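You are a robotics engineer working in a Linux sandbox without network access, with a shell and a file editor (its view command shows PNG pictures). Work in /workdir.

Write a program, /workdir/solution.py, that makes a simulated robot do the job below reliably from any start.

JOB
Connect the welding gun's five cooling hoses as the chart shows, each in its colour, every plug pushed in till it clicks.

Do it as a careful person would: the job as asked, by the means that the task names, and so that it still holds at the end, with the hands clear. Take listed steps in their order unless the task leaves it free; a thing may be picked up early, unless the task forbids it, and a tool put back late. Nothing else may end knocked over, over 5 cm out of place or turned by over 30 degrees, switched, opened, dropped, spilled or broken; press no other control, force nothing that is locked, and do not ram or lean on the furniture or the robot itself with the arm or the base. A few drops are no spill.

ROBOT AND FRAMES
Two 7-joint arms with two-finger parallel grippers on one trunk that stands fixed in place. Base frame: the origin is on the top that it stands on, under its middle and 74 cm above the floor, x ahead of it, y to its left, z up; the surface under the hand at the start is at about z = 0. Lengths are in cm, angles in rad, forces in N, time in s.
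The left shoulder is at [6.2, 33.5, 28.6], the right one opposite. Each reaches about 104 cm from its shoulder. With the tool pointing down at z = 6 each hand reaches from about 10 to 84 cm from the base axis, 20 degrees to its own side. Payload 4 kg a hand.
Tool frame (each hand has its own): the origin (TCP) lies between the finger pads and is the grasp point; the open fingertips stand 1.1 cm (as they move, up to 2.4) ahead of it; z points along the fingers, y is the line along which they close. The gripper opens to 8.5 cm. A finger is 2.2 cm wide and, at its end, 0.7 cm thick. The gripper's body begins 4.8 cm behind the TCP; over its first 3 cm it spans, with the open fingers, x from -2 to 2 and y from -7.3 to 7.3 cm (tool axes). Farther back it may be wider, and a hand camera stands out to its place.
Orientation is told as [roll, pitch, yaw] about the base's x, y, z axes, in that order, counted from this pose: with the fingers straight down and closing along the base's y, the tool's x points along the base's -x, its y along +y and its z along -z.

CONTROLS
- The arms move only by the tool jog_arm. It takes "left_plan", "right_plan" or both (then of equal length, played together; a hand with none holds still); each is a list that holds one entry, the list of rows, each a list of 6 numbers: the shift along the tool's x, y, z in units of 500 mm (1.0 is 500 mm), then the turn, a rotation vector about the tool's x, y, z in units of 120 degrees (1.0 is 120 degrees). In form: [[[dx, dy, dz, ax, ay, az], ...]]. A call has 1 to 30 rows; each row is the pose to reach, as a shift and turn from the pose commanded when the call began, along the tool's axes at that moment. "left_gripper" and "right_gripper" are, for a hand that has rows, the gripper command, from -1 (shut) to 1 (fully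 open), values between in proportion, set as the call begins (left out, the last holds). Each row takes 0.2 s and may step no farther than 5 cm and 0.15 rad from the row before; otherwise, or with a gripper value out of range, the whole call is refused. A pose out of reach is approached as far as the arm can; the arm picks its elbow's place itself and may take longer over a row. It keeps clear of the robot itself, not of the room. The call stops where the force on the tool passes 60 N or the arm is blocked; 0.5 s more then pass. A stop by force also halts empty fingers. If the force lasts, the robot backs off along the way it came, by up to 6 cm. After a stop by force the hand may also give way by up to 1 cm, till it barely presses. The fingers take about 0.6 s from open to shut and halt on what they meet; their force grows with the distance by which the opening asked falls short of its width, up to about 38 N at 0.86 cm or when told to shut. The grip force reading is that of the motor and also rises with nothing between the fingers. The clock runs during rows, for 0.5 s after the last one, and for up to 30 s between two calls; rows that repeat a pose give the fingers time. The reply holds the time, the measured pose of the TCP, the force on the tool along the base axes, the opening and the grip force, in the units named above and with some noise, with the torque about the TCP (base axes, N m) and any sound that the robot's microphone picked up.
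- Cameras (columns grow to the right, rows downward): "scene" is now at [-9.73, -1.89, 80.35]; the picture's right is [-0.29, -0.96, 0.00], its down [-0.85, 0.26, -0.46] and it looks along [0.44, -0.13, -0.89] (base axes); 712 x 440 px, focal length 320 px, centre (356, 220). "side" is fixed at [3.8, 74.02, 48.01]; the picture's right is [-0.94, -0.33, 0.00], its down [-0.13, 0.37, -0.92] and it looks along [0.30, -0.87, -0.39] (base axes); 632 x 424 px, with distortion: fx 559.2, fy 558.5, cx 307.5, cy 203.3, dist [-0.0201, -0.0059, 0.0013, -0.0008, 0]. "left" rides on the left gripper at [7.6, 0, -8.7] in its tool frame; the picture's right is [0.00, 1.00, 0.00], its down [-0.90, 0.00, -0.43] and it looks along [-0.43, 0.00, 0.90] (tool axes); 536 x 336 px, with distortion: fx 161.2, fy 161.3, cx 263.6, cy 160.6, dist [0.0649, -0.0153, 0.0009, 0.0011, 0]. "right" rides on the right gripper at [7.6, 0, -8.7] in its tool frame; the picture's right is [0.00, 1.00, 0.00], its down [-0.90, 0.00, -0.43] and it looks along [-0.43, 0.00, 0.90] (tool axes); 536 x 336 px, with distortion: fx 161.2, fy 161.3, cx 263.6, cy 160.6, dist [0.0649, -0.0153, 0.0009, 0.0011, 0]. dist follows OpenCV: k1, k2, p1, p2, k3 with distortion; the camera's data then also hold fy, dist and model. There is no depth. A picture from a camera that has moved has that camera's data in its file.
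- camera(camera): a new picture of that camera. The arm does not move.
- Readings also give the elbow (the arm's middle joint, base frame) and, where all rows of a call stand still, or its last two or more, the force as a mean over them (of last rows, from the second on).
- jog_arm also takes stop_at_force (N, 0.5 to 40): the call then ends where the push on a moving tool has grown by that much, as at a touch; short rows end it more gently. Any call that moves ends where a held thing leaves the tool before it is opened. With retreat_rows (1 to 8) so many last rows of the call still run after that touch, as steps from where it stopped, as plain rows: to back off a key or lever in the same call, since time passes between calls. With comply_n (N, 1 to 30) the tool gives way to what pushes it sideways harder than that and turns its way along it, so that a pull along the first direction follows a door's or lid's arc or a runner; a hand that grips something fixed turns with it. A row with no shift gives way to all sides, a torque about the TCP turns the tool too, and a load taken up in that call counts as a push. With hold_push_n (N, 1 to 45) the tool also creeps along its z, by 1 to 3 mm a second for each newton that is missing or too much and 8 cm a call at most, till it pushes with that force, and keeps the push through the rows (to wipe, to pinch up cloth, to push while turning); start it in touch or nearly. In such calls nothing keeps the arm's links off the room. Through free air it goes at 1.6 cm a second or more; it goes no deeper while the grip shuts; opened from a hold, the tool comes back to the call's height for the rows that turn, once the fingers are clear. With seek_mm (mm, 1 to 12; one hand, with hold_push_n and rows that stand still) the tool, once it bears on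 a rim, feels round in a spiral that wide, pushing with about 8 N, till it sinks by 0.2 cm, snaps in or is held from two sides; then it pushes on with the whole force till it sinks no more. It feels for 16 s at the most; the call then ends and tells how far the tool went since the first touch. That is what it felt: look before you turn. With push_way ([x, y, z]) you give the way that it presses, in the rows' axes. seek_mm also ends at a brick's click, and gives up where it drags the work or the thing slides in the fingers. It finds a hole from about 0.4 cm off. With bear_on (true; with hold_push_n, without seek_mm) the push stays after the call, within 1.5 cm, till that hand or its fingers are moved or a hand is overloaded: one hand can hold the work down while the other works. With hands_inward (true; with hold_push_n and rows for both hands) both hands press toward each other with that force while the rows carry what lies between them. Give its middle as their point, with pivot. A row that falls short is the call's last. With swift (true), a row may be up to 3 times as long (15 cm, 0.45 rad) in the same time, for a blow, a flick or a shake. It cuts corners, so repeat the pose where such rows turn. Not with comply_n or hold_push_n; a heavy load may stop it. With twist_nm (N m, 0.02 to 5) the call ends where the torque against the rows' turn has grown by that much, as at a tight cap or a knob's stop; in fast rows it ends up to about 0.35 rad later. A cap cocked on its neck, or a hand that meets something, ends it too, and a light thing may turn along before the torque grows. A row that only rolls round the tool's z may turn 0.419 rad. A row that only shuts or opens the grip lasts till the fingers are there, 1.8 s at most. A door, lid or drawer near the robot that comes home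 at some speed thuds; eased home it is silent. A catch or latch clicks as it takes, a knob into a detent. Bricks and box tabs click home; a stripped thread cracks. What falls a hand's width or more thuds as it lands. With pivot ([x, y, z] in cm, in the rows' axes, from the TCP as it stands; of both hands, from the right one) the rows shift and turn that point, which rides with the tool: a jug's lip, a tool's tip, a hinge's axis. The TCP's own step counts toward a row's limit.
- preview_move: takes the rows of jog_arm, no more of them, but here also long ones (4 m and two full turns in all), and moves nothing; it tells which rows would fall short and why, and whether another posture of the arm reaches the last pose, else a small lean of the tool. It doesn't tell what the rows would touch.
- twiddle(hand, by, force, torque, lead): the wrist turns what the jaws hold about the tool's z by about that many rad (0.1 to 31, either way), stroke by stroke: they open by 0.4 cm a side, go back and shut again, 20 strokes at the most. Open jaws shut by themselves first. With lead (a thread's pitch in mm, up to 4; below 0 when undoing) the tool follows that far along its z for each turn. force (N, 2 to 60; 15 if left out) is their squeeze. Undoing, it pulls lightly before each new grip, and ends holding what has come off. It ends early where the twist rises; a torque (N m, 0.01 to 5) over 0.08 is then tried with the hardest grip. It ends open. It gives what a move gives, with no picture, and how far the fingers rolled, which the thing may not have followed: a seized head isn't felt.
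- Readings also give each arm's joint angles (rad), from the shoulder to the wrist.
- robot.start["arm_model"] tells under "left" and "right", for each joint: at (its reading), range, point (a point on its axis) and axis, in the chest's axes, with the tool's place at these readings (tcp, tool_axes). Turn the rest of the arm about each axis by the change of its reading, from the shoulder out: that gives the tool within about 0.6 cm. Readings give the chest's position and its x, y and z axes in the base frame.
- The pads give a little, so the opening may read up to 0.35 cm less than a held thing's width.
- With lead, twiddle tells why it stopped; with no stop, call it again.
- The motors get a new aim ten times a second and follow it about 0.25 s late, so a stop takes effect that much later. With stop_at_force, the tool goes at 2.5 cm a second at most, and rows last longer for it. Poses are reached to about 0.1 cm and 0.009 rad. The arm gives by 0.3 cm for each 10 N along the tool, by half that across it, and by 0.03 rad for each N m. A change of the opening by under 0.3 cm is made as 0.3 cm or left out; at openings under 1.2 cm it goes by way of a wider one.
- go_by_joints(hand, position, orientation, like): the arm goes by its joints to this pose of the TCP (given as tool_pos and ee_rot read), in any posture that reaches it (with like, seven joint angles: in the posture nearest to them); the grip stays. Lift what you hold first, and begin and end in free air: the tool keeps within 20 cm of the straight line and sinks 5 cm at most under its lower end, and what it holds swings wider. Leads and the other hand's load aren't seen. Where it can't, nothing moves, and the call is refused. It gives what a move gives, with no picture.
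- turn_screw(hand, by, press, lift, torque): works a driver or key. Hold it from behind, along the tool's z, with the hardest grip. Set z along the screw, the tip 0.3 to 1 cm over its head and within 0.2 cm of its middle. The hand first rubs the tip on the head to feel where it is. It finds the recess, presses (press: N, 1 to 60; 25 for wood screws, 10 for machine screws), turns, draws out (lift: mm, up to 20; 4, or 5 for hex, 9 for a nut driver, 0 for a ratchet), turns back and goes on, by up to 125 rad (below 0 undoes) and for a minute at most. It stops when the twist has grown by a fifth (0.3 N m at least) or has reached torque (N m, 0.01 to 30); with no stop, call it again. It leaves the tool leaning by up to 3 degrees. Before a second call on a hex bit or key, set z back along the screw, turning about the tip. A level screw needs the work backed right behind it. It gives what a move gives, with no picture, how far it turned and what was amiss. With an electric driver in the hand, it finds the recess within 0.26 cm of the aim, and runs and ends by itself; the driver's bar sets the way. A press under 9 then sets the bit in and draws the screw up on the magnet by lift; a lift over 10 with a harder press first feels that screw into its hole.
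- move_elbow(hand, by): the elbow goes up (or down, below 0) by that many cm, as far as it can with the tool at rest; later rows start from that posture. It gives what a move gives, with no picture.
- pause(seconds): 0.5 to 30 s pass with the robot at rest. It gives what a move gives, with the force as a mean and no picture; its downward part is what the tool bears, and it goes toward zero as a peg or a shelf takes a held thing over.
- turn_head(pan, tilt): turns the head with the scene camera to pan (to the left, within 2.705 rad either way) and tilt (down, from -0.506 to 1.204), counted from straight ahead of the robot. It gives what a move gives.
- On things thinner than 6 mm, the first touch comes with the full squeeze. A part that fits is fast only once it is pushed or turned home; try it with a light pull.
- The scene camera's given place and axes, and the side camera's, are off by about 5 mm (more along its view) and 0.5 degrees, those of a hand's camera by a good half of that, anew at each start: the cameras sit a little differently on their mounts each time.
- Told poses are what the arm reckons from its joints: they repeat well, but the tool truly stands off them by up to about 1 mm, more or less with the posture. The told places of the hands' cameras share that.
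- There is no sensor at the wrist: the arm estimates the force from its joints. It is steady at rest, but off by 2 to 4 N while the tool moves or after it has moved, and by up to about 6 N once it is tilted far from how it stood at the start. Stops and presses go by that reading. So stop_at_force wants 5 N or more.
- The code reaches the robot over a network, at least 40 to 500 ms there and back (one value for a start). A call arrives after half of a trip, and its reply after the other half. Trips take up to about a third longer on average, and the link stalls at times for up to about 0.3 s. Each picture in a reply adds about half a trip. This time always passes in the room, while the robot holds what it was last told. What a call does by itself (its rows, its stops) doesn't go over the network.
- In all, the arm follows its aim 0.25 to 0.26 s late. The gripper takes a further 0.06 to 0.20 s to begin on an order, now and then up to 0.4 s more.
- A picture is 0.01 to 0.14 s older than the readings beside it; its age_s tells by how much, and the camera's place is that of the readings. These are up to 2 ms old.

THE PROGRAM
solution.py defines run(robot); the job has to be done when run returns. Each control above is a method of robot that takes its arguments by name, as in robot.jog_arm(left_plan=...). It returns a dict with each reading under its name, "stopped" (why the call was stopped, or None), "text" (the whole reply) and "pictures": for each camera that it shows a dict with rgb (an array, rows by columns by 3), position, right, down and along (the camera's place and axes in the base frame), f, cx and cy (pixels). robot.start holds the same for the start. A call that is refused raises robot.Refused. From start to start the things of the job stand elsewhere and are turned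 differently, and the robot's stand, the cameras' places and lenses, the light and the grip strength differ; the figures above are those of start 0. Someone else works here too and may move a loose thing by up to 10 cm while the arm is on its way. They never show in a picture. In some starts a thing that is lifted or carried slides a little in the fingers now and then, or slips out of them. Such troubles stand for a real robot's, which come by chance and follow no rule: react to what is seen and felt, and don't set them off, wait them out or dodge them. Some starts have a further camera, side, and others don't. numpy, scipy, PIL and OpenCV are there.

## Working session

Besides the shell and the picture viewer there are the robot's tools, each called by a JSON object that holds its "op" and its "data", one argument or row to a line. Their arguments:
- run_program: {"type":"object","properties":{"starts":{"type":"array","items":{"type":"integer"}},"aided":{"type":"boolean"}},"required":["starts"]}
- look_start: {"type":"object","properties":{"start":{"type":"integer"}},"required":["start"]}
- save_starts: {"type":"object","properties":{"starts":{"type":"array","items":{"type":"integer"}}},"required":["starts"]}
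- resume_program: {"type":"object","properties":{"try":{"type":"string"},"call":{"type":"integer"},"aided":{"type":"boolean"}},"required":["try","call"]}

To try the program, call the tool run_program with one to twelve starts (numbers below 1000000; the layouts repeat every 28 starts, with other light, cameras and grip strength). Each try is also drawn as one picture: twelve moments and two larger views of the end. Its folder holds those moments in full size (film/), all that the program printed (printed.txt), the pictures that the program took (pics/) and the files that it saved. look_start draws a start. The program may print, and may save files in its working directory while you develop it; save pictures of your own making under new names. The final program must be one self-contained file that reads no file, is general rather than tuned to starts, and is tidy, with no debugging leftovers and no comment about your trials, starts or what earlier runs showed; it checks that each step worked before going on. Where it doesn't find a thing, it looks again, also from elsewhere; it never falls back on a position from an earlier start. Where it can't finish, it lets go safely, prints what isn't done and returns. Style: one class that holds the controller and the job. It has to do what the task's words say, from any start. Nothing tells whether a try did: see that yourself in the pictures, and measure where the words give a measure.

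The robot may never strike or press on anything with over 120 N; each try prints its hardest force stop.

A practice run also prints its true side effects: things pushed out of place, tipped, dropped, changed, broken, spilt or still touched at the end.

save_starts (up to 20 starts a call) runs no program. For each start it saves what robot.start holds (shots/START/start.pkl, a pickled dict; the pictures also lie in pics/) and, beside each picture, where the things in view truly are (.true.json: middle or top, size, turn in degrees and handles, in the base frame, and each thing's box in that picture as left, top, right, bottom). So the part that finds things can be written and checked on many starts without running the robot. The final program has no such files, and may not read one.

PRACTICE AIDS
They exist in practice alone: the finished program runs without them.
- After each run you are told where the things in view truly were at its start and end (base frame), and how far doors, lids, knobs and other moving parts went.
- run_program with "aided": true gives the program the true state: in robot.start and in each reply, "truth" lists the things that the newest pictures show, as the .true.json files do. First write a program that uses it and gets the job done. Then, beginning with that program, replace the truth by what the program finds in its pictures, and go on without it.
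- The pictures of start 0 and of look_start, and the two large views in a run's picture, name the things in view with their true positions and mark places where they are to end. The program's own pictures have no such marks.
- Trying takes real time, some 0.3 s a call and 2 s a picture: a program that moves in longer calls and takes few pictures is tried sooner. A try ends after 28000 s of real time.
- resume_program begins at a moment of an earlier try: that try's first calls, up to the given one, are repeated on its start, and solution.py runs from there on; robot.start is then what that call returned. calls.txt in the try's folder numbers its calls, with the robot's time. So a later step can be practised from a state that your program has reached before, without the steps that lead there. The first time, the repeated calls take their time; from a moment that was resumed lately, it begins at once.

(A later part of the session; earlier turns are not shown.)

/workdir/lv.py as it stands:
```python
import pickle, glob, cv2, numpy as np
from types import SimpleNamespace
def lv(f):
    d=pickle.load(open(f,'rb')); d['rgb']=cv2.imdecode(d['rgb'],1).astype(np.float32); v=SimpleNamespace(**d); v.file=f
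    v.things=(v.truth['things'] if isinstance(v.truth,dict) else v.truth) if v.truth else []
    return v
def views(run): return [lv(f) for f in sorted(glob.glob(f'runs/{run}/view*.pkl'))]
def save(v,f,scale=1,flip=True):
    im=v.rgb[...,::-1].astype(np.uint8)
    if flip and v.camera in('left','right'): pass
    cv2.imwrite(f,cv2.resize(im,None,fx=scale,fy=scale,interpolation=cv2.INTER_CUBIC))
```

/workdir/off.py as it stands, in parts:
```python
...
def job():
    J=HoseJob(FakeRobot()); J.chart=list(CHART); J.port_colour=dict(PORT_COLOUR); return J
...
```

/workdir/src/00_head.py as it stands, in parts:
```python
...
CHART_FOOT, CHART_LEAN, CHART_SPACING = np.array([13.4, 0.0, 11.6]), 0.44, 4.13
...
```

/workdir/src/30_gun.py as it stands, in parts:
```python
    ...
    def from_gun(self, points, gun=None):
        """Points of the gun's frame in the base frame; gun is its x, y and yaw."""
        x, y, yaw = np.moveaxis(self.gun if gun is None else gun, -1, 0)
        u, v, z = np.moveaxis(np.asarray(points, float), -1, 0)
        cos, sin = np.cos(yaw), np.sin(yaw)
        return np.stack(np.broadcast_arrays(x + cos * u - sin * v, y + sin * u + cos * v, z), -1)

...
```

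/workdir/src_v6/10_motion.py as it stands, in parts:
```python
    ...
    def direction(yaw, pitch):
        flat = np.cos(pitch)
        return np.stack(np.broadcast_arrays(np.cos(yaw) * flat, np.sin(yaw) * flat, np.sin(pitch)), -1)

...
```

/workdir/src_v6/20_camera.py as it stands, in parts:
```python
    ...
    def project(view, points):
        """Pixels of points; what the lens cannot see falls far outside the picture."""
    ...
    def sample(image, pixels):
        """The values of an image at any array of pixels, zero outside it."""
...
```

```bash
cd /workdir && cat t_ch4.py t_ch3.py exp.py dev1.py off.py
```

```text
from t_ch3 import *
bad=0
for v in V:
    J=job(); J.gun=v.gun; h=J.chart_lines(v); ok=set(h)==set(CHART); bad+=not ok
    if not ok or v.name.endswith('0'): print(v.name,ok,*[c[0]+a+b for c,a,b in h],J.dbg)
print('bad',bad)
# perturbed poses and pictures
r=np.random.default_rng(0); n=w=inv=0
for v in V:
    rgb=v.rgb
    for k in range(6):
        J=job(); J.gun=v.gun+r.normal(size=3)*[0.8,0.8,0.012]
        v.rgb=np.clip(cv2.GaussianBlur(rgb,(0,0),r.uniform(0.1,0.8))*r.uniform(0.6,1.3)*r.uniform(0.9,1.1,3)+r.normal(size=rgb.shape)*r.uniform(0,4),0,255).astype(np.float32)
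        h=J.chart_lines(v); valid=sorted(x for _,*ns in h for x in ns)==sorted(PORTS); n+=1; inv+=not valid; w+=valid and set(h)!=set(CHART)
        if not valid: print(v.name,J.gun-v.gun,*[c[0]+a+b for c,a,b in h],J.dbg)
print(n,'invalid',inv,'wrong',w)
from off import *
V=[]
for f in sorted(glob.glob('runs/024_*/chart.pkl')):
    for k,d in enumerate(pickle.load(open(f,'rb'))):
        v=SimpleNamespace(**d); v.rgb=v.rgb.astype(np.float32); v.name=f[14:16]+'.%d'%k; v.free=np.ones(v.rgb.shape[:2],np.float32); V.append(v)
if __name__=='__main__':
  I=[]
  for v in V[::4][:12]:
    J=job(); J.gun=v.gun; J.grey=v.grey
    cell = 0.15
    side, up = np.meshgrid(np.arange(4, -48, -cell), np.arange(27, -1, -cell))
    sheet = CHART_FOOT + side[..., None] * [0, 1, 0] + up[..., None] * J.direction(0, np.pi / 2 - CHART_LEAN)
    px=J.project(v, J.from_gun(sheet))
    ratios = J.sample(J.chroma(v), px)
    ratios -= np.median(ratios[:100, 50:300], axis=(0, 1))
    ink = np.dstack([J.likeness(cv2.GaussianBlur(ratios, (0, 0), 1), hue, 0.6) for hue in HUES.values()])
    I.append(np.hstack([J.sample(v.rgb,px),np.clip(ink@np.array([[255,0,0],[0,80,255],[255,255,0]]),0,255)]))
  cv2.imwrite('v/a.png',np.vstack([np.hstack(I[k:k+2]) for k in range(0,12,2)])[...,::-1].astype(np.uint8))

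import pickle
def run(robot):
    J=HoseJob(robot); J.find_gun(); bearing = J.heading(J.from_gun(CHART_FOOT - [0, 22, 0])); V=[]
    for aside, pan, tilt in ((45, 0, 0.9), (55, 0, 0.7), (55, 0.35, 0.9), (55, -0.35, 0.9)):
        for hand in HANDS: J.park(hand, aside)
        J.now = robot.turn_head(pan=bearing + pan, tilt=tilt); v=J.look('scene')
        print(*[c[0]+a+b for c,a,b in J.chart_lines(v)],end=' | ')
        v.rgb=v.rgb.astype(np.uint8); v.free=None; v.gun=J.gun; v.grey=dict(J.grey); V.append(vars(v))
    pickle.dump(V,open('chart.pkl','wb'))

import pickle, time
np.set_printoptions(precision=2,suppress=True,linewidth=200)
def L(*a): print(*a,file=LOG)
def things(v): return (v.truth['things'] if isinstance(v.truth,dict) else v.truth) if getattr(v,'truth',None) else []
def true_plugs(views):
    H={}
    for v in views:
        for t in things(v): H[(t['name'],tuple(np.round(t['centre'],0)))]=t
    T=list(H.values()); plugs=[]
    for t in T:
        if 'hose plug' in t['name']:
            col=t['name'].split()[0]; c=np.array(t['centre'])
            if any(np.linalg.norm(p.centre-c)<0.5 for p in plugs): continue
            ks=[(abs(np.linalg.norm(np.array(k)-c)-2.4),i,np.array(k)) for i,h in enumerate(T) if h['name']==col+' cooling hose' for k in h['corners']]
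            if not ks: continue
            best=min(ks,key=lambda x:x[0]); a=c-best[2]; a/=np.linalg.norm(a)
            plugs.append(SimpleNamespace(colour=col,centre=c,at=c-0.4*a,axis=a,hose=best[1]))
    return plugs
class Dev(HoseJob):
    npic=0; nsurvey=0; tag=''
    def jog(self, h, rows, gap=None, **o):
        r=super().jog(h,rows,gap,**o)
        extra=[l[:160] for l in r['text'].split('\n') if not l.startswith(('left_','right_','chest','head','time_s','left joints','right joints'))]
        L(f"  {r['time_s']:.1f} {h[0]} n={len(rows)} st",np.round(self.stance(h),2).tolist(),'F',r[h+'_wrist_force'],'gap',r[h+'_finger_gap'],'q',np.round(r[h+'_joint angles'],1).tolist(),o or '',*extra)
        if np.linalg.norm(r[OTHER[h]+'_wrist_force'])>9 and not self.held: L('OTHER FORCE',r[OTHER[h]+'_wrist_force'])
        return r
    def glide(self,h,way,*a,**o):
        ok=super().glide(h,way,*a,**o)
        if not ok: L('GLIDE FAILED',h,np.round(way[-1],2).tolist(),self.now['stopped'])
        return ok
    def unwind(self,hand):
        L('UNWIND',hand); super().unwind(hand); L('  q',self.now[hand+'_joint angles'])
    def look(self,camera):
        orig=self.robot.camera; box={}
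        def cam(camera):
            box['r']=orig(camera=camera); return box['r']
        real=self.robot
        self.robot=SimpleNamespace(camera=cam)
        try: v=super().look(camera)
        finally: self.robot=real
        v.truth=box['r'].get('truth'); v.time=self.now['time_s']; v.n=self.npic; self.npic+=1
        d={k:x for k,x in vars(v).items() if k not in('rgb','free')}; d['gun']=self.gun; d['tag']=self.tag; d['clicked']=set(self.clicked)
        d['now']={k:x for k,x in self.now.items() if k.startswith(('left_','right_'))}; d['grey']=dict(self.grey)
        if camera in HANDS: d['gap']=self.gap(camera)
        d['rgb']=cv2.imencode('.png',v.rgb.astype(np.uint8))[1]
        pickle.dump(d,open(f'view{v.n:03d}.pkl','wb')); self.lastview=v
        return v
    def survey(self,again):
        self.tag=f'survey{self.nsurvey}'; self.nsurvey+=1
        super().survey(again); T=true_plugs(self.views); out=[]
        for p in self.plugs:
            p.true=min((t for t in T if t.colour==p.colour),key=lambda t:np.linalg.norm(t.at-p.at),default=None)
        for p in self.plugs:
            e=np.linalg.norm(p.true.at-p.at) if p.true else 0
            flag=('!%.1f'%e if e>0.45 else '')+('' if p.mate else '!lone')+('!pair' if p.mate and p.true and p.true.hose!=p.mate.true.hose else '')
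            out.append((p.port+('' if p.port in self.clicked else '(%.2f)'%p.short) if p.port else '%s%.2f%s'%(p.colour[0],p.score,self.to_gun(p.at).round(1).tolist()))+flag)
        out+=['!MISS %s%s'%(t.colour[0],self.to_gun(t.at).round(1).tolist()) for t in T if not any(p.true is t for p in self.plugs)]
        L(f"== {self.tag} t={self.now['time_s']:.0f} view{self.views[0].n}",*out); LOG.flush()
    def fit_gun(self,views,guess):
        ok=super().fit_gun(views,guess); L('FITGUN',ok,guess,self.gun*[1,1,44],[len(v.labels) for v in views],self.mount['left']*[100,100,100,1,1,1],self.mount['right']*[100,100,100,1,1,1]); return ok
    def attempt(self,plan):
        self.tag=plan.kind+plan.port
        L('PLAN',self.tag,plan.hand,self.to_gun(plan.stance[:3]),plan.stance[3:],'cost %.1f'%plan.cost,plan.gap,plan.width,'' if plan.spot is None else ('spot',self.to_gun(plan.spot[:3]),plan.spot[3:]))
        super().attempt(plan)
    def let_go(self,hand):
        import sys; L('TROUBLE',sys.exc_info()[1]); self.look(hand); super().let_go(hand)
    def aim_again(self,plan):
        at=plan.plug.at; a=super().aim_again(plan); T=true_plugs([self.lastview])
        t=min(T,key=lambda t:np.linalg.norm(t.at-at),default=None)
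        L('aim view',self.lastview.n,'moved',a.plug.at-at,'err',a.plug.at-t.at if t else '','cost %.1f'%a.cost); return a
    def measure_grip(self,name,grip):
        hand=self.held.hand; v=self.look(hand); g=super().measure_grip(name,grip); T=true_plugs([v,self.lastview])
        t=min(T,key=lambda t:np.linalg.norm(t.at-v.tcp),default=None); tg=self.grip_of(self.stance(hand),t) if t else g
        L('grip view',v.n,'prior',grip.middle[::2],'%.3f'%grip.lean,'seen',g.middle[::2],'%.3f'%g.lean,'true',tg.middle[::2],'%.3f'%tg.lean,'tip y %.2f'%((t.at+3*t.axis-v.tcp)@v.tool[:,1] if t else 0),'SAME' if g is grip else ''); return g
    def regrip(self,plan):
        L('regrip from',plan.stance[2:],plan.gap,'spot',self.to_gun(plan.spot[:3]),plan.spot[3:]); super().regrip(plan); L('regripped',self.to_gun(self.held.stance[:3]),self.held.stance[3:])
    def push(self,hand,name,grip,strokes):
        ok=super().push(hand,name,grip,strokes); L('push',name,ok,name in self.clicked); return ok
ROUNDS=35
LOG=open('log.txt','w')
def run(robot):
    try: Dev(robot).run()
    finally: LOG.flush()
import glob,sys
from lv import *
src=''.join(open(f).read() for f in sorted(glob.glob('src/*.py')))
G={}; exec(compile(src,'all','exec'),G); globals().update({k:v for k,v in G.items() if not k.startswith('__')})
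import pickle
np.set_printoptions(precision=2,suppress=True,linewidth=200)
class FakeRobot: start=pickle.load(open('shots/0/start.pkl','rb'))
CHART = (("yellow", "F", "G"), ("blue", "D", "J"), ("red", "B", "K"), ("blue", "C", "E"), ("red", "A", "H"))
PORT_COLOUR = {name: colour for colour, *names in CHART for name in names}
def job():
    J=HoseJob(FakeRobot()); J.chart=list(CHART); J.port_colour=dict(PORT_COLOUR); return J
def prep(J,v):
    v.free=np.ones(v.rgb.shape[:2],np.float32)
    if getattr(v,'grey',None): J.grey.update(v.grey)
    if v.camera in HANDS:
        o,a=v.origin,v.axes; J.place(v,np.zeros(6)); J.hide_fingers(v,v.gap/2); v.origin,v.axes=o,a
        if hasattr(v,'now'): J.now.update(v.now); J.hide_hand(v,OTHER[v.camera])
    return v
def true_plugs(views):
    H={}
    for v in views:
        for t in v.things: H[(t['name'],tuple(np.round(t['centre'],0)))]=t
    T=list(H.values()); plugs=[]
    for t in T:
        if 'hose plug' in t['name']:
            col=t['name'].split()[0]; c=np.array(t['centre'])
            if any(np.linalg.norm(p.centre-c)<0.5 for p in plugs): continue
            ks=[(abs(np.linalg.norm(np.array(k)-c)-2.4),i,np.array(k)) for i,h in enumerate(T) if h['name']==col+' cooling hose' for k in h['corners']]
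            if not ks: continue
            best=min(ks,key=lambda x:x[0])
            a=c-best[2]; a/=np.linalg.norm(a)
            plugs.append(SimpleNamespace(colour=col,centre=c,at=c-0.4*a,axis=a,hose=best[1],res=best[0],t=t))
    return plugs
def surveys(run):
    S={}
    for v in views(run):
        if v.tag.startswith('survey'): S.setdefault(v.tag,[]).append(v)
    return S
def load(J,V):
    J.gun=V[0].gun; J.views=[prep(J,v) for v in V]; J.clicked=set(getattr(V[0],'clicked',PORTS)); J.read_survey()
def report(J):
    T=true_plugs(J.views); out=[]
    for p in J.plugs: p.true=min((t for t in T if t.colour==p.colour),key=lambda t:np.linalg.norm(t.at-p.at),default=None)
    for p in J.plugs:
        e=np.linalg.norm(p.true.at-p.at) if p.true else 0
        flag=('!%.1f%s'%(e,J.to_gun(p.at).round(1)) if e>0.45 else '')+('' if p.mate else '!lone')+('!pair' if p.mate and p.true and p.true.hose!=p.mate.true.hose else '')
        out.append((p.port+('' if p.port in J.clicked else '(%.2f)'%p.short) if p.port else '%s%.2f'%(p.colour[0],p.score))+flag)
    return ' '.join(out+['!MISS %s%s'%(t.colour[0],J.to_gun(t.at).round(1)) for t in T if not any(p.true is t for p in J.plugs)])
def top(J,plan=None,S=10):
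    im=np.full((S*58,S*90,3),60,np.uint8); col={'red':(0,0,255),'blue':(255,120,0),'yellow':(0,220,220)}
    px=lambda p:tuple(np.int32((np.array([18,6])-J.to_gun(np.asarray(p)[:3])[[1,0]])*S).tolist())
    for lo,hi,*_ in GUN_BLOCKS: cv2.rectangle(im,px(J.from_gun(lo)),px(J.from_gun(hi)),(120,120,120),-1)
    for b in J.untraced: cv2.circle(im,px(b),2,(170,170,170),-1)
    B=[(b,p.colour) for p in J.plugs for b in J.outline(p)]
    for b,c in sorted(B,key=lambda x:x[0][2]): cv2.circle(im,px(b),int(b[3]*S*0.8),tuple(np.clip(np.array(col[c])*0.7+min(b[2],9)*16,0,255).tolist()),-1)
    for t in true_plugs(J.views): cv2.line(im,px(t.at),px(t.at+3*t.axis),(255,255,255),1)
    if plan:
        for st,c in ((plan.stance,(0,255,0)),(plan.spot,(255,0,255))):
            if st is None: continue
            tcp,ax=J.pose_of(st)
            for s in(1,-1): cv2.polylines(im,[np.array([px(tcp+ax@[x,s*y,2.4]) for x,y in np.array(((-1.1,0),(1.1,0),(1.1,.7),(-1.1,.7)))+[0,plan.gap/2]])],True,c,1)
        if plan.spot is not None:
            laid,turns=J.layings(plan.plug); k=np.linalg.norm(J.free_end(plan.plug)[:-1]-plan.stance[:3],axis=1).argmin()
            b=(np.linalg.norm(laid[:,k,:2]-plan.spot[:2],axis=1)+9*abs(turns[:,k]+plan.stance[3]-plan.spot[3])).argmin(); cv2.polylines(im,[np.array([px(p) for p in laid[b]])],False,(255,0,255),1)
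        cv2.putText(im,'%s %s %.1f'%(plan.port,plan.hand,plan.cost),(5,S*47),0,0.6,(0,255,0),1)
    return im
```

```bash
cd /workdir && cat src/10_motion.py src/20_camera.py
```

```text
    # ------------------------------------------------------------------ motion

    @staticmethod
    def wrap(angle):
        return (angle + np.pi) % (2 * np.pi) - np.pi

    @staticmethod
    def unit(vectors):
        return vectors / np.linalg.norm(vectors, axis=-1, keepdims=True)

    @staticmethod
    def direction(yaw, pitch):
        flat = np.cos(pitch)
        return np.stack(np.broadcast_arrays(np.cos(yaw) * flat, np.sin(yaw) * flat, np.sin(pitch)), -1)

    @staticmethod
    def heading(vectors):
        return np.arctan2(vectors[..., 1], vectors[..., 0])

    @staticmethod
    def pose_of(stance):
        """The TCP and the tool axes of a stance, or of an array of stances."""
        stance = np.asarray(stance, float)
        turns = stance[..., [3, 5, 4]] * [1, 1, -1]
        axes = Rotation.from_euler("ZXY", turns).as_matrix() @ CAMERA_AHEAD
        return stance[..., :3] - FINGERTIP * axes[..., 2], axes

    def backed(self, stance, distance):
        """Stances drawn back along the fingers."""
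        along = self.pose_of(stance)[1][..., 2]
        return stance - np.concatenate([along * np.expand_dims(distance, -1), 0 * along], -1)

    def pose(self, hand):
        axes = Rotation.from_euler("xyz", self.now[hand + "_ee_rot"]).as_matrix() @ FINGERS_DOWN
        return np.array(self.now[hand + "_tool_pos"]), axes

    def stance(self, hand):
        """The present stance, its yaw counted the way in which the wrist is wound."""
        tcp, axes = self.pose(hand)
        yaw, roll, lean = Rotation.from_matrix(axes @ CAMERA_AHEAD).as_euler("ZXY") * [1, 1, -1]
        joints = self.now[hand + "_joint angles"]
        forearm = tcp - WRIST * axes[:, 2] - self.now[hand + "_elbow"]
        wound = joints[6] + joints[4] * np.cos(joints[5])
        guess = self.heading(forearm) - SIDE[hand] * wound
        return np.r_[tcp + FINGERTIP * axes[:, 2], guess + self.wrap(yaw - guess), lean, roll]

    def gap(self, hand):
        return self.now[hand + "_finger_gap"]

    def force(self, hand):
        return np.array(self.now[hand + "_wrist_force"])

    def jog(self, hand, rows, gap=None, **options):
        """One call of jog_arm; the rows hold shifts (cm) and turns (rad) in the tool's axes."""
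        options[hand + "_plan"] = [(np.asarray(rows) / ([50.0] * 3 + [np.radians(120)] * 3)).tolist()]
        if gap is not None:
            options[hand + "_gripper"] = float(np.clip(gap / 4.25 - 1, -1, 1))
        self.now = self.robot.jog_arm(**options)
        return self.now

    def rows_to(self, hand, stances):
        tcp, axes = self.pose(hand)
        places, turned = self.pose_of(stances)
        return np.hstack([(places - tcp) @ axes, Rotation.from_matrix(axes.T @ turned).as_rotvec()])

    def spread(self, way, step, turn=0.13):
        """Stances along a way, close enough together for one row each."""
        stances = []
        for start, end in zip(way, way[1:]):
            change = np.asarray(end) - start
            angle = np.linalg.norm(change[3:]) + 0.3 * np.abs(change[4:]).sum()
            shift = np.linalg.norm(change[:3]) + FINGERTIP * np.abs(change[4:]).sum()
            count = int(np.ceil(max(shift / step, angle / turn, 1)))
            stances.extend(start + change * k / count for k in range(1, count + 1))
        return np.array(stances)

    def glide(self, hand, way, step=4.0, **options):
        """Takes a hand through these stances.  Tells whether it arrived without a stop."""
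        path = self.spread([self.stance(hand), *way], step)
        for part in np.array_split(path, -(-len(path) // 24)):
            if self.jog(hand, self.rows_to(hand, part), **options)["stopped"]:
                return False
            left = self.rows_to(hand, part[-1:])[0]
            if np.linalg.norm(left[:3]) > 1.5 or np.linalg.norm(left[3:]) > 0.09:
                return False
        return True

    def move(self, hand, way, step=4.0, **options):
        if not self.glide(hand, way, step, **options):
            raise Trouble(f"the {hand} hand did not get through")

    def set_gap(self, hand, gap):
        self.jog(hand, np.zeros((2, 6)), gap)

    def arm_to(self, hand, stances):
        """From the shoulder to the wrist."""
        tcp, axes = self.pose_of(stances)
        return tcp - WRIST * axes[..., 2] - self.shoulder[hand]

    def reach_margin(self, hand, stances):
        """How far (cm) the wrist stays inside what it reaches without the upper arm tipping backward."""
        arm = self.arm_to(hand, stances)
        distance = np.linalg.norm(arm, axis=-1)
        upright = np.hypot(np.linalg.norm(arm[..., :2], axis=-1), arm[..., 2] - UPPER_ARM) - FOREARM
        wound = np.abs(np.asarray(stances)[..., 3] - self.heading(arm))
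        return np.min([distance - 25.5, 72.0 - distance, upright, 15 * (2.7 - wound)], axis=0)

    def wrist_bend(self, hand, stances):
        """How far the hand is bent in from the line of the forearm; the wrist flips where this passes zero."""
        arm = self.arm_to(hand, stances)
        distance, outward = np.linalg.norm(arm, axis=-1), self.unit(arm * [1, 1, 0])
        cos = (distance ** 2 + FOREARM ** 2 - UPPER_ARM ** 2) / (2 * distance * FOREARM)
        along = self.pose_of(stances)[1][..., 2]
        forearm = np.arcsin(arm[..., 2] / distance) - np.arccos(np.clip(cos, -1, 1))
        return forearm + np.pi / 2 - np.arctan2((along * outward).sum(-1), -along[..., 2])

    def eased(self, hand, way):
        """A way in short steps, the hand tilted and turned about its fingertips where it would not reach."""
        stances = self.spread([self.stance(hand), *way], 3.9, 0.128)
        for _ in range(5):
            arm = self.arm_to(hand, stances)
            flat, height, bearing = np.linalg.norm(arm[:, :2], axis=1), arm[:, 2], self.heading(arm)
            near, far = (np.sqrt(np.maximum(limit ** 2 - height ** 2, 0)) for limit in (27.5, 70.0))
            upright = 3 + np.sqrt(np.maximum(FOREARM ** 2 - np.maximum(UPPER_ARM - height, 0) ** 2, 0))
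            wanted = np.clip(flat, np.maximum(near, upright), far)
            tilt = np.clip((wanted - flat) / (WRIST + FINGERTIP), -0.15, 0.15)
            x, y, _ = (arm + self.shoulder[hand]).T
            line = WRIST_LINE + np.interp(-SIDE[hand] * y, (15, 25), (0, 3))
            ahead = np.clip((line - x) / (WRIST + FINGERTIP), 0, 0.15)
            yaw = stances[:, 3] = np.clip(stances[:, 3], bearing - 2.7, bearing + 2.7)
            stances[:, 4] -= tilt * np.cos(bearing - yaw) + ahead * np.cos(yaw)
            stances[:, 5] -= tilt * np.sin(bearing - yaw) - ahead * np.sin(yaw)
        return list(stances)

    def travel(self, hand, goal, gap=READY_GAP):
        """Takes an empty hand to a goal, high over the hoses.  Tells whether it arrived."""
        way = [np.r_[end[:2], max(end[2], TRAVEL_HEIGHT), end[3:]] for end in (self.stance(hand), goal)]
        return self.glide(hand, self.eased(hand, way + [goal]), gap=gap)

    def unwind(self, hand):
        """Brings an arm that has got into a bad posture back into its usual one."""
        home = np.array([self.shoulder[hand][0] + 32, self.shoulder[hand][1], 24, 0, 0, 0])
        self.travel(hand, home)
        tcp, axes = self.pose_of(home)
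        turns = Rotation.from_matrix(axes @ FINGERS_DOWN).as_euler("xyz")
        try:
            self.now = self.robot.go_by_joints(hand=hand, position=tcp.tolist(), orientation=turns.tolist(),
                                               like=list(USUAL_POSTURE))
        except self.robot.Refused as refusal:
            print(refusal)

    def reach(self, hand, goal, gap=READY_GAP):
        """Travels to a goal, a second time if the arm falls short or ends up twisted."""
        if self.travel(hand, goal, gap):
            joints = self.now[hand + "_joint angles"]
            if abs(joints[2]) < 1.6 and abs(joints[4]) < 2.2 and joints[5] > -0.5:
                return True
        self.unwind(hand)
        return self.travel(hand, goal, gap)

    def park(self, hand, aside):
        """Takes a hand at least that far out on its own side, with the elbow up."""
        here = self.stance(hand)
        if SIDE[hand] * here[1] < aside - 2 or here[2] < TRAVEL_HEIGHT - 1:
            ahead = np.interp(aside, (50, 75), (35, 22))
            self.reach(hand, np.array([ahead, SIDE[hand] * aside, 22, SIDE[hand] * 0.5, 0, 0]))
        joints = self.now[hand + "_joint angles"]
        if abs(joints[1] * np.sin(joints[2])) > 0.25:
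            self.now = self.robot.move_elbow(hand=hand, by=20)

    def make_room(self, hand, stances):
        """Takes the other hand out of the way of this one, as it stands and at these stances."""
        centres, radii = self.hand_balls([self.stance(hand), *stances])
        farthest = min(-WALL - 3 - self.gun[1], 75) if hand == "left" else 75
        self.park(OTHER[hand], np.clip((radii - SIDE[hand] * centres[..., 1]).max() + 18, 32, farthest))

    def looking_from(self, camera, turns):
        """The stances, turned by this yaw, lean and roll, that bring the hand's camera to these places."""
        stances = np.concatenate([np.zeros_like(turns), turns], -1).astype(float)
        tcp, axes = self.pose_of(stances)
        stances[..., :3] = camera - tcp - axes @ CAMERA
        return stances

    def sight(self, stances, points):
        """The rays from the hand's camera at each stance to the points, and which ones it sees."""
        tcp, axes = self.pose_of(stances)
        rays = points - (tcp + axes @ CAMERA)[:, None]
        forward, across, down = np.moveaxis(rays @ axes, -1, 0)
        depth = np.maximum(0.9 * down - 0.43 * forward, 0.01)
        row, column = (-0.9 * forward - 0.43 * down) / depth, np.abs(across) / depth
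        return rays, (depth > 5) & (column < 1.3) & (row > -0.8) & (row < np.maximum(0.06, 0.55 * column - 0.15))
    # ----------------------------------------------------------------- cameras

    def look(self, camera):
        """A new picture, with its camera's place corrected as far as that is known."""
        picture = self.robot.camera(camera=camera)["pictures"][camera]
        view = SimpleNamespace(
            camera=camera, rgb=np.asarray(picture["rgb"], np.float32),
            told_origin=np.array(picture["position"], float),
            told_axes=np.array([picture[key] for key in ("right", "down", "along")], float).T,
            focal=np.array([picture["f"], picture.get("fy", picture["f"])]),
            centre=np.array([picture["cx"], picture["cy"]]),
            dist=np.array(picture.get("dist", np.zeros(5)), float))
        view.free, view.labels = np.ones(view.rgb.shape[:2], np.float32), {}
        self.place(view, np.zeros(6))
        if camera in HANDS:
            view.tcp, view.tool = self.pose(camera)
            self.hide_fingers(view, self.gap(camera) / 2)
            self.place(view, self.mount[camera])
            self.hide_hand(view, OTHER[camera])
        return view

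    @staticmethod
    def place(view, error):
        view.axes = view.told_axes @ Rotation.from_rotvec(error[:3]).as_matrix()
        view.origin = view.told_origin + view.told_axes @ error[3:]

    def hide_fingers(self, view, half_gap):
        side = np.array([(1.2, half_gap + 1.3, 3.1), (1.7, half_gap + 1.7, -0.2),
                         (1.7, half_gap + 3.6, -1.3), (1.9, 7.6, -5.8)])
        outline = np.vstack([side[::-1] * [1, -1, 1], side])
        corners = self.project(view, view.tcp + outline @ view.tool.T)
        cv2.fillPoly(view.free, [np.vstack([corners, [[9000, 9000], [-9000, 9000]]]).astype(np.int32)], 0)

    def hide_hand(self, view, hand):
        """Leaves out what the other hand covers in a picture."""
        tcp, axes = self.pose(hand)
        half = self.gap(hand) / 2
        parts = [((-5, -5, -36), (5, 5, -8.5)), ((-6.5, -5.5, -18), (10.5, 5.5, -8))]
        for side in (1, -1):
            parts += [((-1.25, side * half, -1.5), (1.25, side * (half + 0.85), FINGERTIP + 0.15)),
                      ((-1.5, 0, -3.5), (1.5, side * (half + 3.0), -1.6)),
                      ((-2.2, 0, -8.5), (2.2, side * 7.3, -3.5))]
        for low, high in parts:
            self.blank(view, view.free, tcp + self.corners(low, high) @ axes.T)

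    @staticmethod
    def corners(low, high):
        return np.array(list(itertools.product(*zip(low, high))), float)

    def blank(self, view, image, corners):
        """Zeroes the outline of a convex thing."""
        corners = corners[(corners - view.origin) @ view.axes[:, 2] > 1]
        if len(corners) > 2:
            pixels = np.int32(np.clip(self.project(view, corners), -2000, 2000) * 8)
            cv2.fillConvexPoly(image, cv2.convexHull(pixels), 0, shift=3)

    @staticmethod
    def project(view, points):
        """Pixels of points; what the lens cannot see falls far outside the picture."""
        local = (points - view.origin) @ view.axes
        depth = np.maximum(local[..., 2], 1e-3)
        x, y = np.clip(local[..., 0] / depth, -50, 50), np.clip(local[..., 1] / depth, -50, 50)
        k1, k2, p1, p2, k3 = view.dist
        square = np.minimum(x * x + y * y, 4.5)
        scale = 1 + square * (k1 + square * (k2 + square * k3))
        bent = np.stack([x * scale + 2 * p1 * x * y + p2 * (square + 2 * x * x),
                         y * scale + 2 * p2 * x * y + p1 * (square + 2 * y * y)], -1)
        return bent * view.focal + view.centre

    @staticmethod
    def sample(image, pixels):
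        """The values of an image at any array of pixels, zero outside it."""
        flat = pixels.reshape(-1, 2).astype(np.float32)
        count = len(flat)
        padded = np.zeros((count // 1024 + 1, 1024, 2), np.float32)
        padded.reshape(-1, 2)[:count] = flat
        values = cv2.remap(image, padded, None, cv2.INTER_LINEAR)
        return values.reshape(-1, *image.shape[2:])[:count].reshape(pixels.shape[:-1] + image.shape[2:])

    def chroma(self, view):
        """Log ratios of red and of blue to green, with the grey table as zero."""
        light = np.log(view.rgb + 6)
        ratios = light[..., [0, 2]] - light[..., [1]]
        if view.camera not in self.grey:
            table = np.stack(np.meshgrid(np.arange(8.0, 40), np.arange(-55.0, 15), 0.0), -1).reshape(-1, 3)
            pixels = self.project(view, table)
            seen = self.sample(view.free, pixels) > 0.99
            if seen.sum() < 300:
                return ratios
            self.grey[view.camera] = np.median(self.sample(ratios, pixels[seen]), axis=0)
        return ratios - self.grey[view.camera]

    @staticmethod
    def likeness(ratios, hue, full):
        """From 0 to 1: how much each pixel has this hue; that share of its strength counts in full."""
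        along, across = ratios @ np.float32(hue), ratios @ np.float32([-hue[1], hue[0]])
        strength = np.clip(along / np.float32(full * np.dot(hue, hue)), 0, 1)
        return strength * np.exp(-(np.arctan2(across, along) / 0.4) ** 4)

    def hues_at(self, view, points):
        """How red, blue and yellow the points look, and whether they are in sight at all."""
        if not hasattr(view, "hues"):
            ratios = cv2.GaussianBlur(self.chroma(view), (0, 0), 0.5)
            layers = [self.likeness(ratios, hue, 0.9) * view.free for hue in HUES.values()]
            self.blank(view, layers[COLOURS.index("yellow")], self.from_gun(self.corners(*GUN_BLOCKS[0][:2])))
            view.hues = np.dstack(layers + [view.free])
        return self.sample(view.hues, self.project(view, points))
```

```bash
cd /workdir && cat src/60_act.py
```

```text
    # ----------------------------------------------------------------- actions

    def approach(self, plan):
        """Brings the open fingers over what they are to take."""
        stances = [plan.stance, self.backed(plan.stance, HOVER)]
        if plan.spot is not None:
            stances.append(plan.spot)
        if plan.kind in ("connect", "regrip"):
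            stances.append(self.port_stance(plan.port, self.grip_of(plan.stance, plan.plug), 0, 4))
        self.make_room(plan.hand, stances)
        if not self.reach(plan.hand, stances[1], plan.gap):
            raise Trouble(f"the {plan.hand} hand did not get over the plug")

    def aim_again(self, plan):
        """Looks at the plug from close by and plans the grip anew."""
        if plan.plug.port:
            return plan
        view, seen = self.look(plan.hand), plan.plug
        plug = self.fit_plug(self.views + 4 * [view], seen, step=0.15)
        if self.plug_score([view], plug.colour, plug.at, plug.axis) < min(0.55, seen.score - 0.3):
            raise Trouble("the plug is not where it was seen")
        seen.at, seen.axis = plug.at, plug.axis
        planners = {"connect": self.plan_connection, "regrip": self.plan_regrip, "sweep": self.plan_sweep}
        again = planners[plan.kind](plan.hand, seen, plan.port)
        if again.cost > plan.cost + 8:
            raise Trouble("there is no room for the fingers")
        if again.gap != plan.gap:
            self.set_gap(plan.hand, again.gap)
        return again

    def come_down(self, plan):
        """Brings the fingers to the planned stance, feeling for anything in their way."""
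        hand, stance = plan.hand, plan.stance
        if np.linalg.norm(self.stance(hand)[:3] - stance[:3]) > 4:
            self.move(hand, [self.backed(stance, HOVER - 1), self.backed(stance, 2.0)], step=2.0, stop_at_force=15)
        self.glide(hand, [stance], step=0.7, stop_at_force=8)
        if np.linalg.norm(self.stance(hand)[:3] - stance[:3]) > 0.35:
            raise Trouble("something is in the way of the fingers")

    def pinch(self, plan):
        """Shuts the fingers on what they are to take.  Tells their stance."""
        self.come_down(plan)
        stance = self.stance(plan.hand)
        self.set_gap(plan.hand, 0)
        self.check_hold(plan.hand, plan.width)
        return stance

    def grasp(self, plan):
        """Takes a plug or a hose, draws it out of its port if it is in one, and lifts it a little."""
        hand, plug, stance = plan.hand, plan.plug, self.pinch(plan)
        if plug.port:
            self.clicked.discard(plug.port)
            self.move(hand, [stance - np.r_[2.5 * plug.axis, 0, 0, 0]], step=0.4)
        self.held = SimpleNamespace(hand=hand, stance=stance, plug=plug, port=plan.port)
        self.move(hand, [self.backed(self.stance(hand), 2.5)], step=1.3)
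        self.check_hold(hand, plan.width)

    def sweep(self, plan):
        """Draws a plug over the bench with the side of the shut fingers."""
        self.come_down(plan)
        low = plan.stance + (plan.spot - plan.stance) * [0.25, 0.25, 1, 0, 0, 0.25]
        self.move(plan.hand, [low, plan.spot], step=0.7, stop_at_force=15)

    def press(self, plan):
        """Pushes a plug that is in its port against its seat."""
        self.presses.append(plan.port)
        self.push(plan.hand, plan.port, self.grip_of(self.pinch(plan), plan.plug), SEATING)

    def regrip(self, plan):
        """Lays the held plug down and, with the fingers still round it, takes it properly."""
        hand, plug = plan.hand, plan.plug
        grip = self.grip_of(self.held.stance, plug)
        self.put_down(plan.spot)
        tcp, axes = self.pose(hand)
        plug.at = np.r_[(tcp + axes @ grip.middle)[:2], SLEEVE_RADIUS]
        plug.axis = self.direction(self.stance(hand)[3], 0)
        moved = plug.at + FERRULE_END * plug.axis - plug.course[0]
        plug.course = plug.course + np.outer(np.linspace(1, 0, len(plug.course)), moved)
        self.set_gap(hand, READY_GAP)
        again = self.plan_connection(hand, plug, plan.port)
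        if again.cost > 14:
            raise Trouble("the plug cannot be taken well where it lies now")
        self.grasp(again)

    def check_hold(self, hand, width):
        if not -0.3 < self.gap(hand) - width < 0.15:
            raise Trouble("the fingers do not hold what they should")

    def check_slack(self, hand):
        if np.linalg.norm(self.force(hand)) > 16:
            raise Trouble("the hose is caught")

    def release(self, hand):
        """Opens the fingers and draws them back."""
        self.held = None
        if 0.15 < self.gap(hand) < READY_GAP - 0.2:
            self.set_gap(hand, READY_GAP)
        back = self.backed(self.stance(hand), 5.0)
        if back[2] < TRAVEL_HEIGHT + 4:
            self.glide(hand, self.eased(hand, [back, np.r_[back[:2], max(back[2], TRAVEL_HEIGHT), back[3:]]]), 3.0)

    def carry(self, goal):
        """Takes the held plug to a stance, over the loose hoses and round the front of the loops."""
        hand, plug = self.held.hand, self.held.plug
        here = self.stance(hand)
        (start, first, _), (end, last, _) = self.to_gun(np.array([here[:3], goal[:3]]))
        crossing = any(min(first, last) < PORTS[name][0] < max(first, last) for name in self.seated if name != plug.port)
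        front = -19.0 if crossing else -8.0
        way = []
        for depth, side, share in ((min(start, -8.0), first, 0.1), (min(start, front), first, 0.3),
                                   (min(end, front), last, 1.0)):
            turns = here[3:] + share * (goal[3:] - here[3:])
            at = self.from_gun([depth, side, max(CARRY_HEIGHT, goal[2])])
            if excess := self.strain(plug, at, self.direction(turns[0], 0)):
                at -= 1.1 * excess * self.unit((at - self.at_port(plug.mate.port, 5)) * [1, 1, 0])
            way.append(np.r_[at, turns])
        self.move(hand, self.eased(hand, way + [goal]), step=3.0)

    def put_down(self, spot):
        """Lifts what is held till the plug is off the bench, and lays it down."""
        hand = self.held.hand
        here = self.stance(hand)
        lift = min(3 + 0.45 * np.linalg.norm(self.held.stance[:3] - self.held.plug.at), 9)
        way = [np.r_[here[:2], max(here[2], self.held.stance[2] + lift), here[3:]]]
        way += [spot + [0, 0, height, 0, 0, 0] for height in (lift, 2.0)]
        self.move(hand, self.eased(hand, way), step=2.0)
        self.glide(hand, [spot], step=0.7, stop_at_force=8)
        self.used_spots = np.vstack([self.used_spots, spot[:2]])
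        self.held = None

    def measure_grip(self, name, grip):
        """How the plug sits in the fingers now, as the other hand's camera sees it."""
        hand, colour = self.held.hand, self.held.plug.colour
        tcp, axes = self.pose(hand)
        busy = [self.stance(hand), self.port_stance(name, grip, self.stance(hand)[5], 0)]
        views = []
        for slope in (0.75, 0.5):
            stance = self.watching(hand, tcp + axes @ grip.middle, slope, busy)
            if stance is not None and self.glide(OTHER[hand], self.eased(OTHER[hand], [stance])):
                views.append(self.look(OTHER[hand]))
        self.check_hold(hand, 2 * SLEEVE_RADIUS)
        if not views:
            return grip
        forward, down, lean = np.reshape(np.meshgrid(*np.linspace(-1, 1, 9) * [[1.0], [0.7], [0.55]]), (3, -1))
        at = tcp + (grip.middle + np.column_stack([forward, 0 * down, down])) @ axes.T
        axis = self.direction(0, grip.lean + lean) @ axes.T
        best = (self.plug_score(views, colour, at, axis) - 0.1 * (forward ** 2 + down ** 2 + lean ** 2)).argmax()
        plug = self.fit_plug(views, self.plug(colour, at[best], axis[best]), 0.12, (0.3, 60, 0.3, 200, 1), axes)
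        return self.grip_of(self.stance(hand), plug) if plug.score > 0.4 else grip

    def nudge(self, hand, shift, turn=np.zeros(3)):
        """A slow small move from the pose last commanded, given in the base frame.  Tells what was heard."""
        count = int(np.linalg.norm(shift) / 0.3) + 1
        row = (np.array([shift, turn]) @ self.pose(hand)[1]).ravel()
        return self.jog(hand, np.outer(np.arange(1, count + 1) / count, row)).get("heard") or ""

    def push(self, hand, name, grip, strokes):
        """Pushes the plug into the port.  Tells whether it went in; if not, it is drawn back."""
        inward = self.direction(self.gun[2], 0)
        rest, straight = self.force(hand), self.pose(hand)[1]
        gone, turned, load = np.zeros((3, 3))
        heard = ""
        for step, stuck in strokes:
            shift = step * inward + 0.03 * (load - (load @ inward) * inward)
            turn = Rotation.from_matrix(straight @ self.pose(hand)[1].T).as_rotvec()
            heard += self.nudge(hand, shift, turn)
            gone, turned, load = gone + shift, turned + turn, self.force(hand) - rest
            tcp, axes = self.pose(hand)
            short = (self.at_port(name, 0) - tcp - axes @ grip.middle) @ inward
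            enough = 20 if "snap" in heard or name in self.clicked else 38
            if short > stuck or -load @ inward > enough or self.now["stopped"]:
                break
        if "snap" not in heard and short > 0.8:
            self.nudge(hand, -gone, -turned)
            self.check_hold(hand, 2 * SLEEVE_RADIUS)
            return False
        for _ in range(2):
            heard += self.nudge(hand, 0.035 * (self.force(hand) - rest), -turned / 2)
        if "snap" in heard and "pop" not in heard:
            self.clicked.add(name)
        return True

    def insert(self, name, grip, probes):
        """Feels for the way into a port.  Tells whether the plug is in."""
        hand = self.held.hand
        roll, cost = self.port_roll(hand, name, grip)
        if cost == np.inf or grip.middle[2] > FINGERTIP + 0.3:
            raise Trouble("the plug has slid too far in the fingers")
        self.move(hand, [self.port_stance(name, grip, roll, 3.8)], step=2.0)
        self.check_slack(hand)
        for side, up, lean in probes:
            tip = grip.middle + NIPPLE_TIP * self.direction(0, grip.lean)
            guess = SimpleNamespace(middle=tip - NIPPLE_TIP * self.direction(0, grip.lean + lean), lean=grip.lean + lean)
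            aim = self.port_stance(name, guess, roll, 2.2) + [0, side, up, 0, 0, 0]
            for _ in range(2):
                self.move(hand, [aim], step=0.8)
            self.check_hold(hand, 2 * SLEEVE_RADIUS)
            if self.push(hand, name, guess, ENTERING + SEATING):
                return True
        self.move(hand, [self.port_stance(name, grip, roll, 3.8)], step=0.8)
        return False

    def connect(self, hand, name):
        """Brings the held plug to its port and pushes it in."""
        grip = self.grip_of(self.held.stance, self.held.plug)
        stage = self.port_stance(name, grip, self.port_roll(hand, name, grip)[0], 8)
        stage[2] = CARRY_HEIGHT
        self.carry(stage)
        self.check_slack(hand)
        for probes in (PROBES[:5], PROBES):
            grip = self.measure_grip(name, grip)
            if self.insert(name, grip, probes):
                return
            self.move(hand, self.eased(hand, [stage]), step=2.0)
        self.bad_ports.append((hand, name))
        raise Trouble("the plug did not enter")

    def let_go(self, hand):
        """After a trouble: lays down what the hand still holds, and opens it."""
        try:
            if self.held and self.gap(hand) > 0.4:
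                spot = self.plan_spot(hand, self.held.stance, self.held.plug, self.held.port)[0]
                self.make_room(hand, [self.stance(hand), spot])
                if np.linalg.norm(self.stance(hand)[:3] - spot[:3]) > 8:
                    self.carry(spot + [0, 0, CARRY_HEIGHT, 0, 0, 0])
                self.put_down(spot)
        except Trouble as trouble:
            print(trouble)
        self.release(hand)

    def attempt(self, plan):
        self.tries.append(plan.port)
        try:
            self.approach(plan)
            if plan.kind == "shift":
                self.grasp(plan)
                self.put_down(plan.spot)
            elif plan.kind == "sweep":
                self.sweep(self.aim_again(plan))
            elif plan.kind == "press":
                self.press(plan)
            else:
                plan = self.aim_again(plan)
                self.grasp(plan)
                if plan.kind == "regrip":
                    self.regrip(plan)
                self.connect(plan.hand, plan.port)
            self.release(plan.hand)
        except Trouble as trouble:
            print(f"Port {plan.port}: {trouble}.")
            if not self.held:
                self.bad_spots = np.vstack([self.bad_spots, plan.stance[:2]])
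            self.let_go(plan.hand)

    def missing(self):
        """The connections that the last survey does not show as made."""
        return [f"{left}-{right}" for _, left, right in self.chart
                if not {left, right} <= self.clicked or self.seated[left].mate is not self.seated[right]]

    def work(self):
        """Looks and acts, round after round, till all is connected or nothing more can be done."""
        self.find_gun()
        self.read_chart()
        self.measure_gun()
        self.survey(again=False)
        idle = 0
        while idle < 4 and len(self.tries) < ROUNDS:
            plan = self.next_plan()
            if plan:
                self.attempt(plan)
            elif not self.missing():
                return
            idle = 0 if plan else idle + 1
            self.survey(again=not plan)

    def run(self):
        try:
            self.work()
        except (Trouble, self.robot.Refused) as trouble:
            print(f"Stopped: {trouble}.")
            if self.held:
                self.let_go(self.held.hand)
        for hand in sorted(HANDS, key=lambda hand: -SIDE[hand] * self.stance(hand)[1]):
            self.park(hand, 32)
        missing = self.missing()
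        print("Not done: " + ", ".join(missing) if missing else "All five hoses are connected and have clicked.")
```

```bash
cd /workdir && python t_ch3.py && ls v/a.png
```

```text
v/a.png
```

View /workdir/v/a.png

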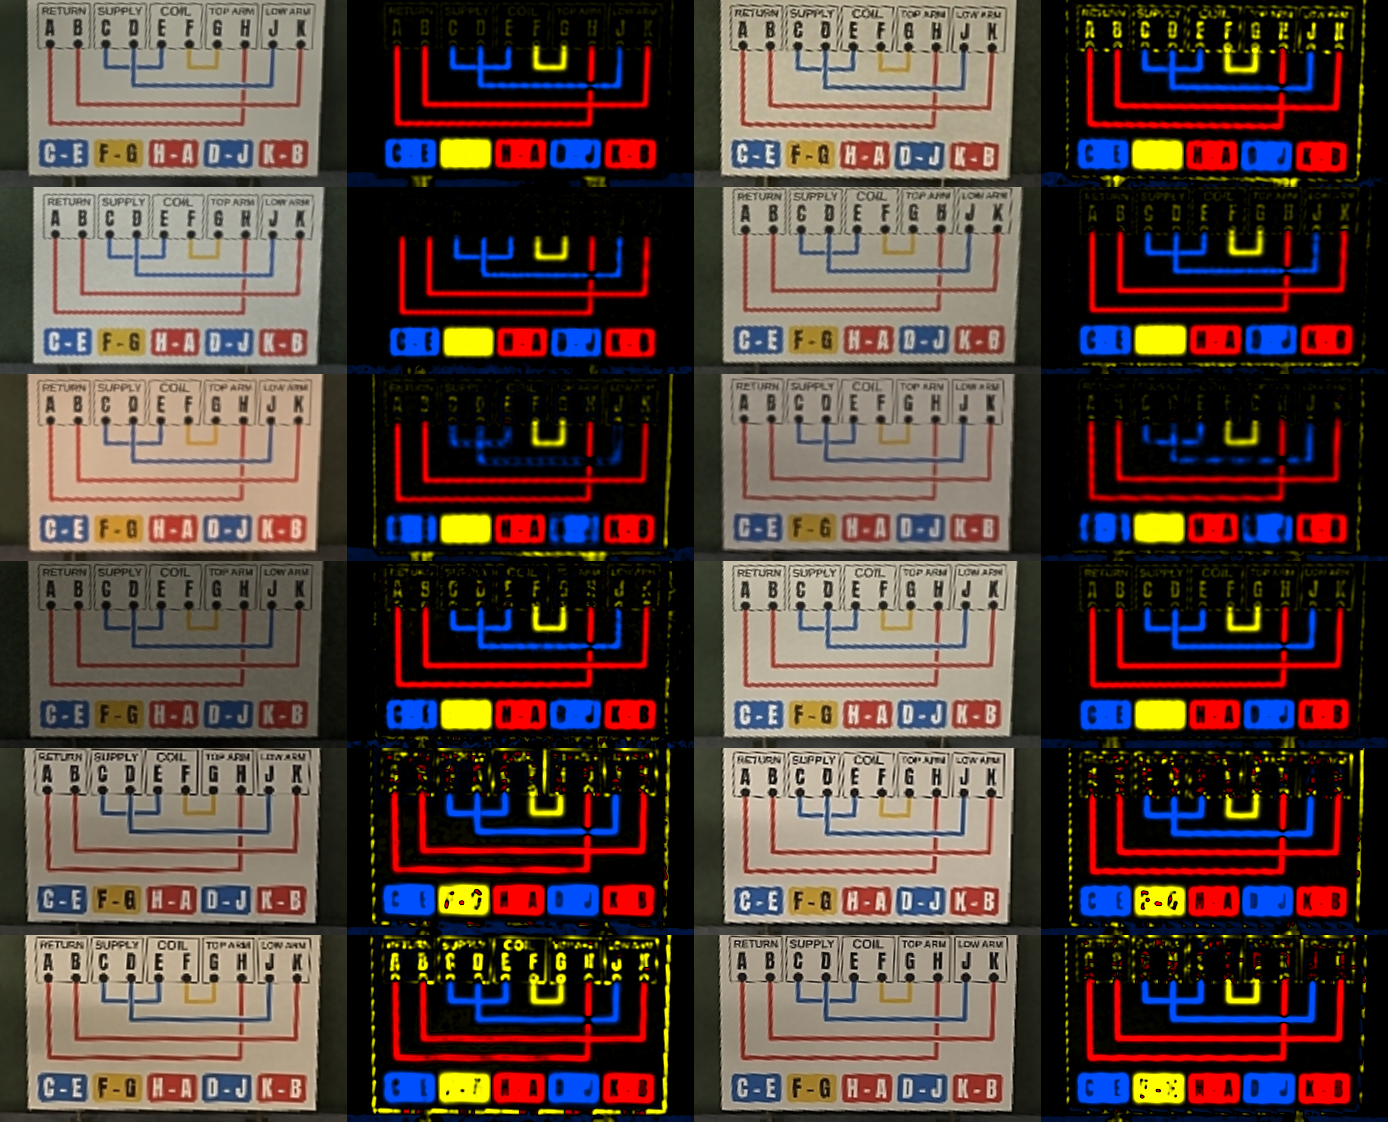

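```bash
cd /workdir && cat rep.py && cat > t_ch5.py <<'E'
from t_ch3 import *
def sheet(self, view):
    side, up = np.meshgrid(np.arange(6, -50, -0.15), np.arange(30, -3, -0.15))
    plane = CHART_FOOT + side[..., None] * [0, 1, 0] + up[..., None] * self.direction(0, np.pi / 2 - CHART_LEAN)
    rgb = self.sample(view.rgb, self.project(view, self.from_gun(plane)))
    paper = cv2.threshold(np.uint8(rgb[..., 2]), 0, 1, cv2.THRESH_OTSU)[1]
    outline = max(cv2.findContours(paper, cv2.RETR_EXTERNAL, cv2.CHAIN_APPROX_NONE)[0], key=cv2.contourArea)[:, 0]
    corners = np.float32(outline[(outline @ [[-1, 1, 1, -1], [-1, -1, 1, 1]]).argmax(0)])
    warp = cv2.getPerspectiveTransform(corners, np.float32([(0, 0), (300, 0), (300, 180), (0, 180)]))
    return cv2.warpPerspective(rgb, warp, (300, 180))
if __name__=='__main__':
    I=[]
    for v in V:
        J=job(); J.gun=v.gun; I.append(sheet(J,v))
    I[-1]=np.mean(I,0)
    cv2.imwrite('v/a.png',np.vstack([np.hstack(I[k:k+6]) for k in range(0,48,6)])[...,::-1].astype(np.uint8))
    m=I[-1].mean(2); r=m[40:55].mean(0); print([k for k in range(5,295) if r[k]==r[k-5:k+6].min()])
    c=m[:,21:25].mean(1); print([k for k in range(5,175) if c[k]==c[k-4:k+5].min()])
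    c=m[:,145:150].mean(1); print([k for k in range(5,175) if c[k]==c[k-4:k+5].min()])
E
python t_ch5.py
```

```text
def rep(p,a,b):
    p='src/'+p; s=open(p).read(); assert s.count(a)==1,(p,a,s.count(a)); open(p,'w').write(s.replace(a,b))
def between(p,a,b,new):
    p='src/'+p; s=open(p).read(); i=s.index(a); j=s.index(b,i) if b else len(s); open(p,'w').write(s[:i]+new+s[j:])
[10, 20, 35, 49, 68, 77, 106, 124, 135, 150, 163, 177, 191, 224, 238, 252, 279, 290]
[8, 28, 39, 46, 59, 82, 99, 108, 120, 131, 148, 159, 171]
[9, 30, 44, 53, 62, 73, 96, 114, 132, 149, 158, 170]
```

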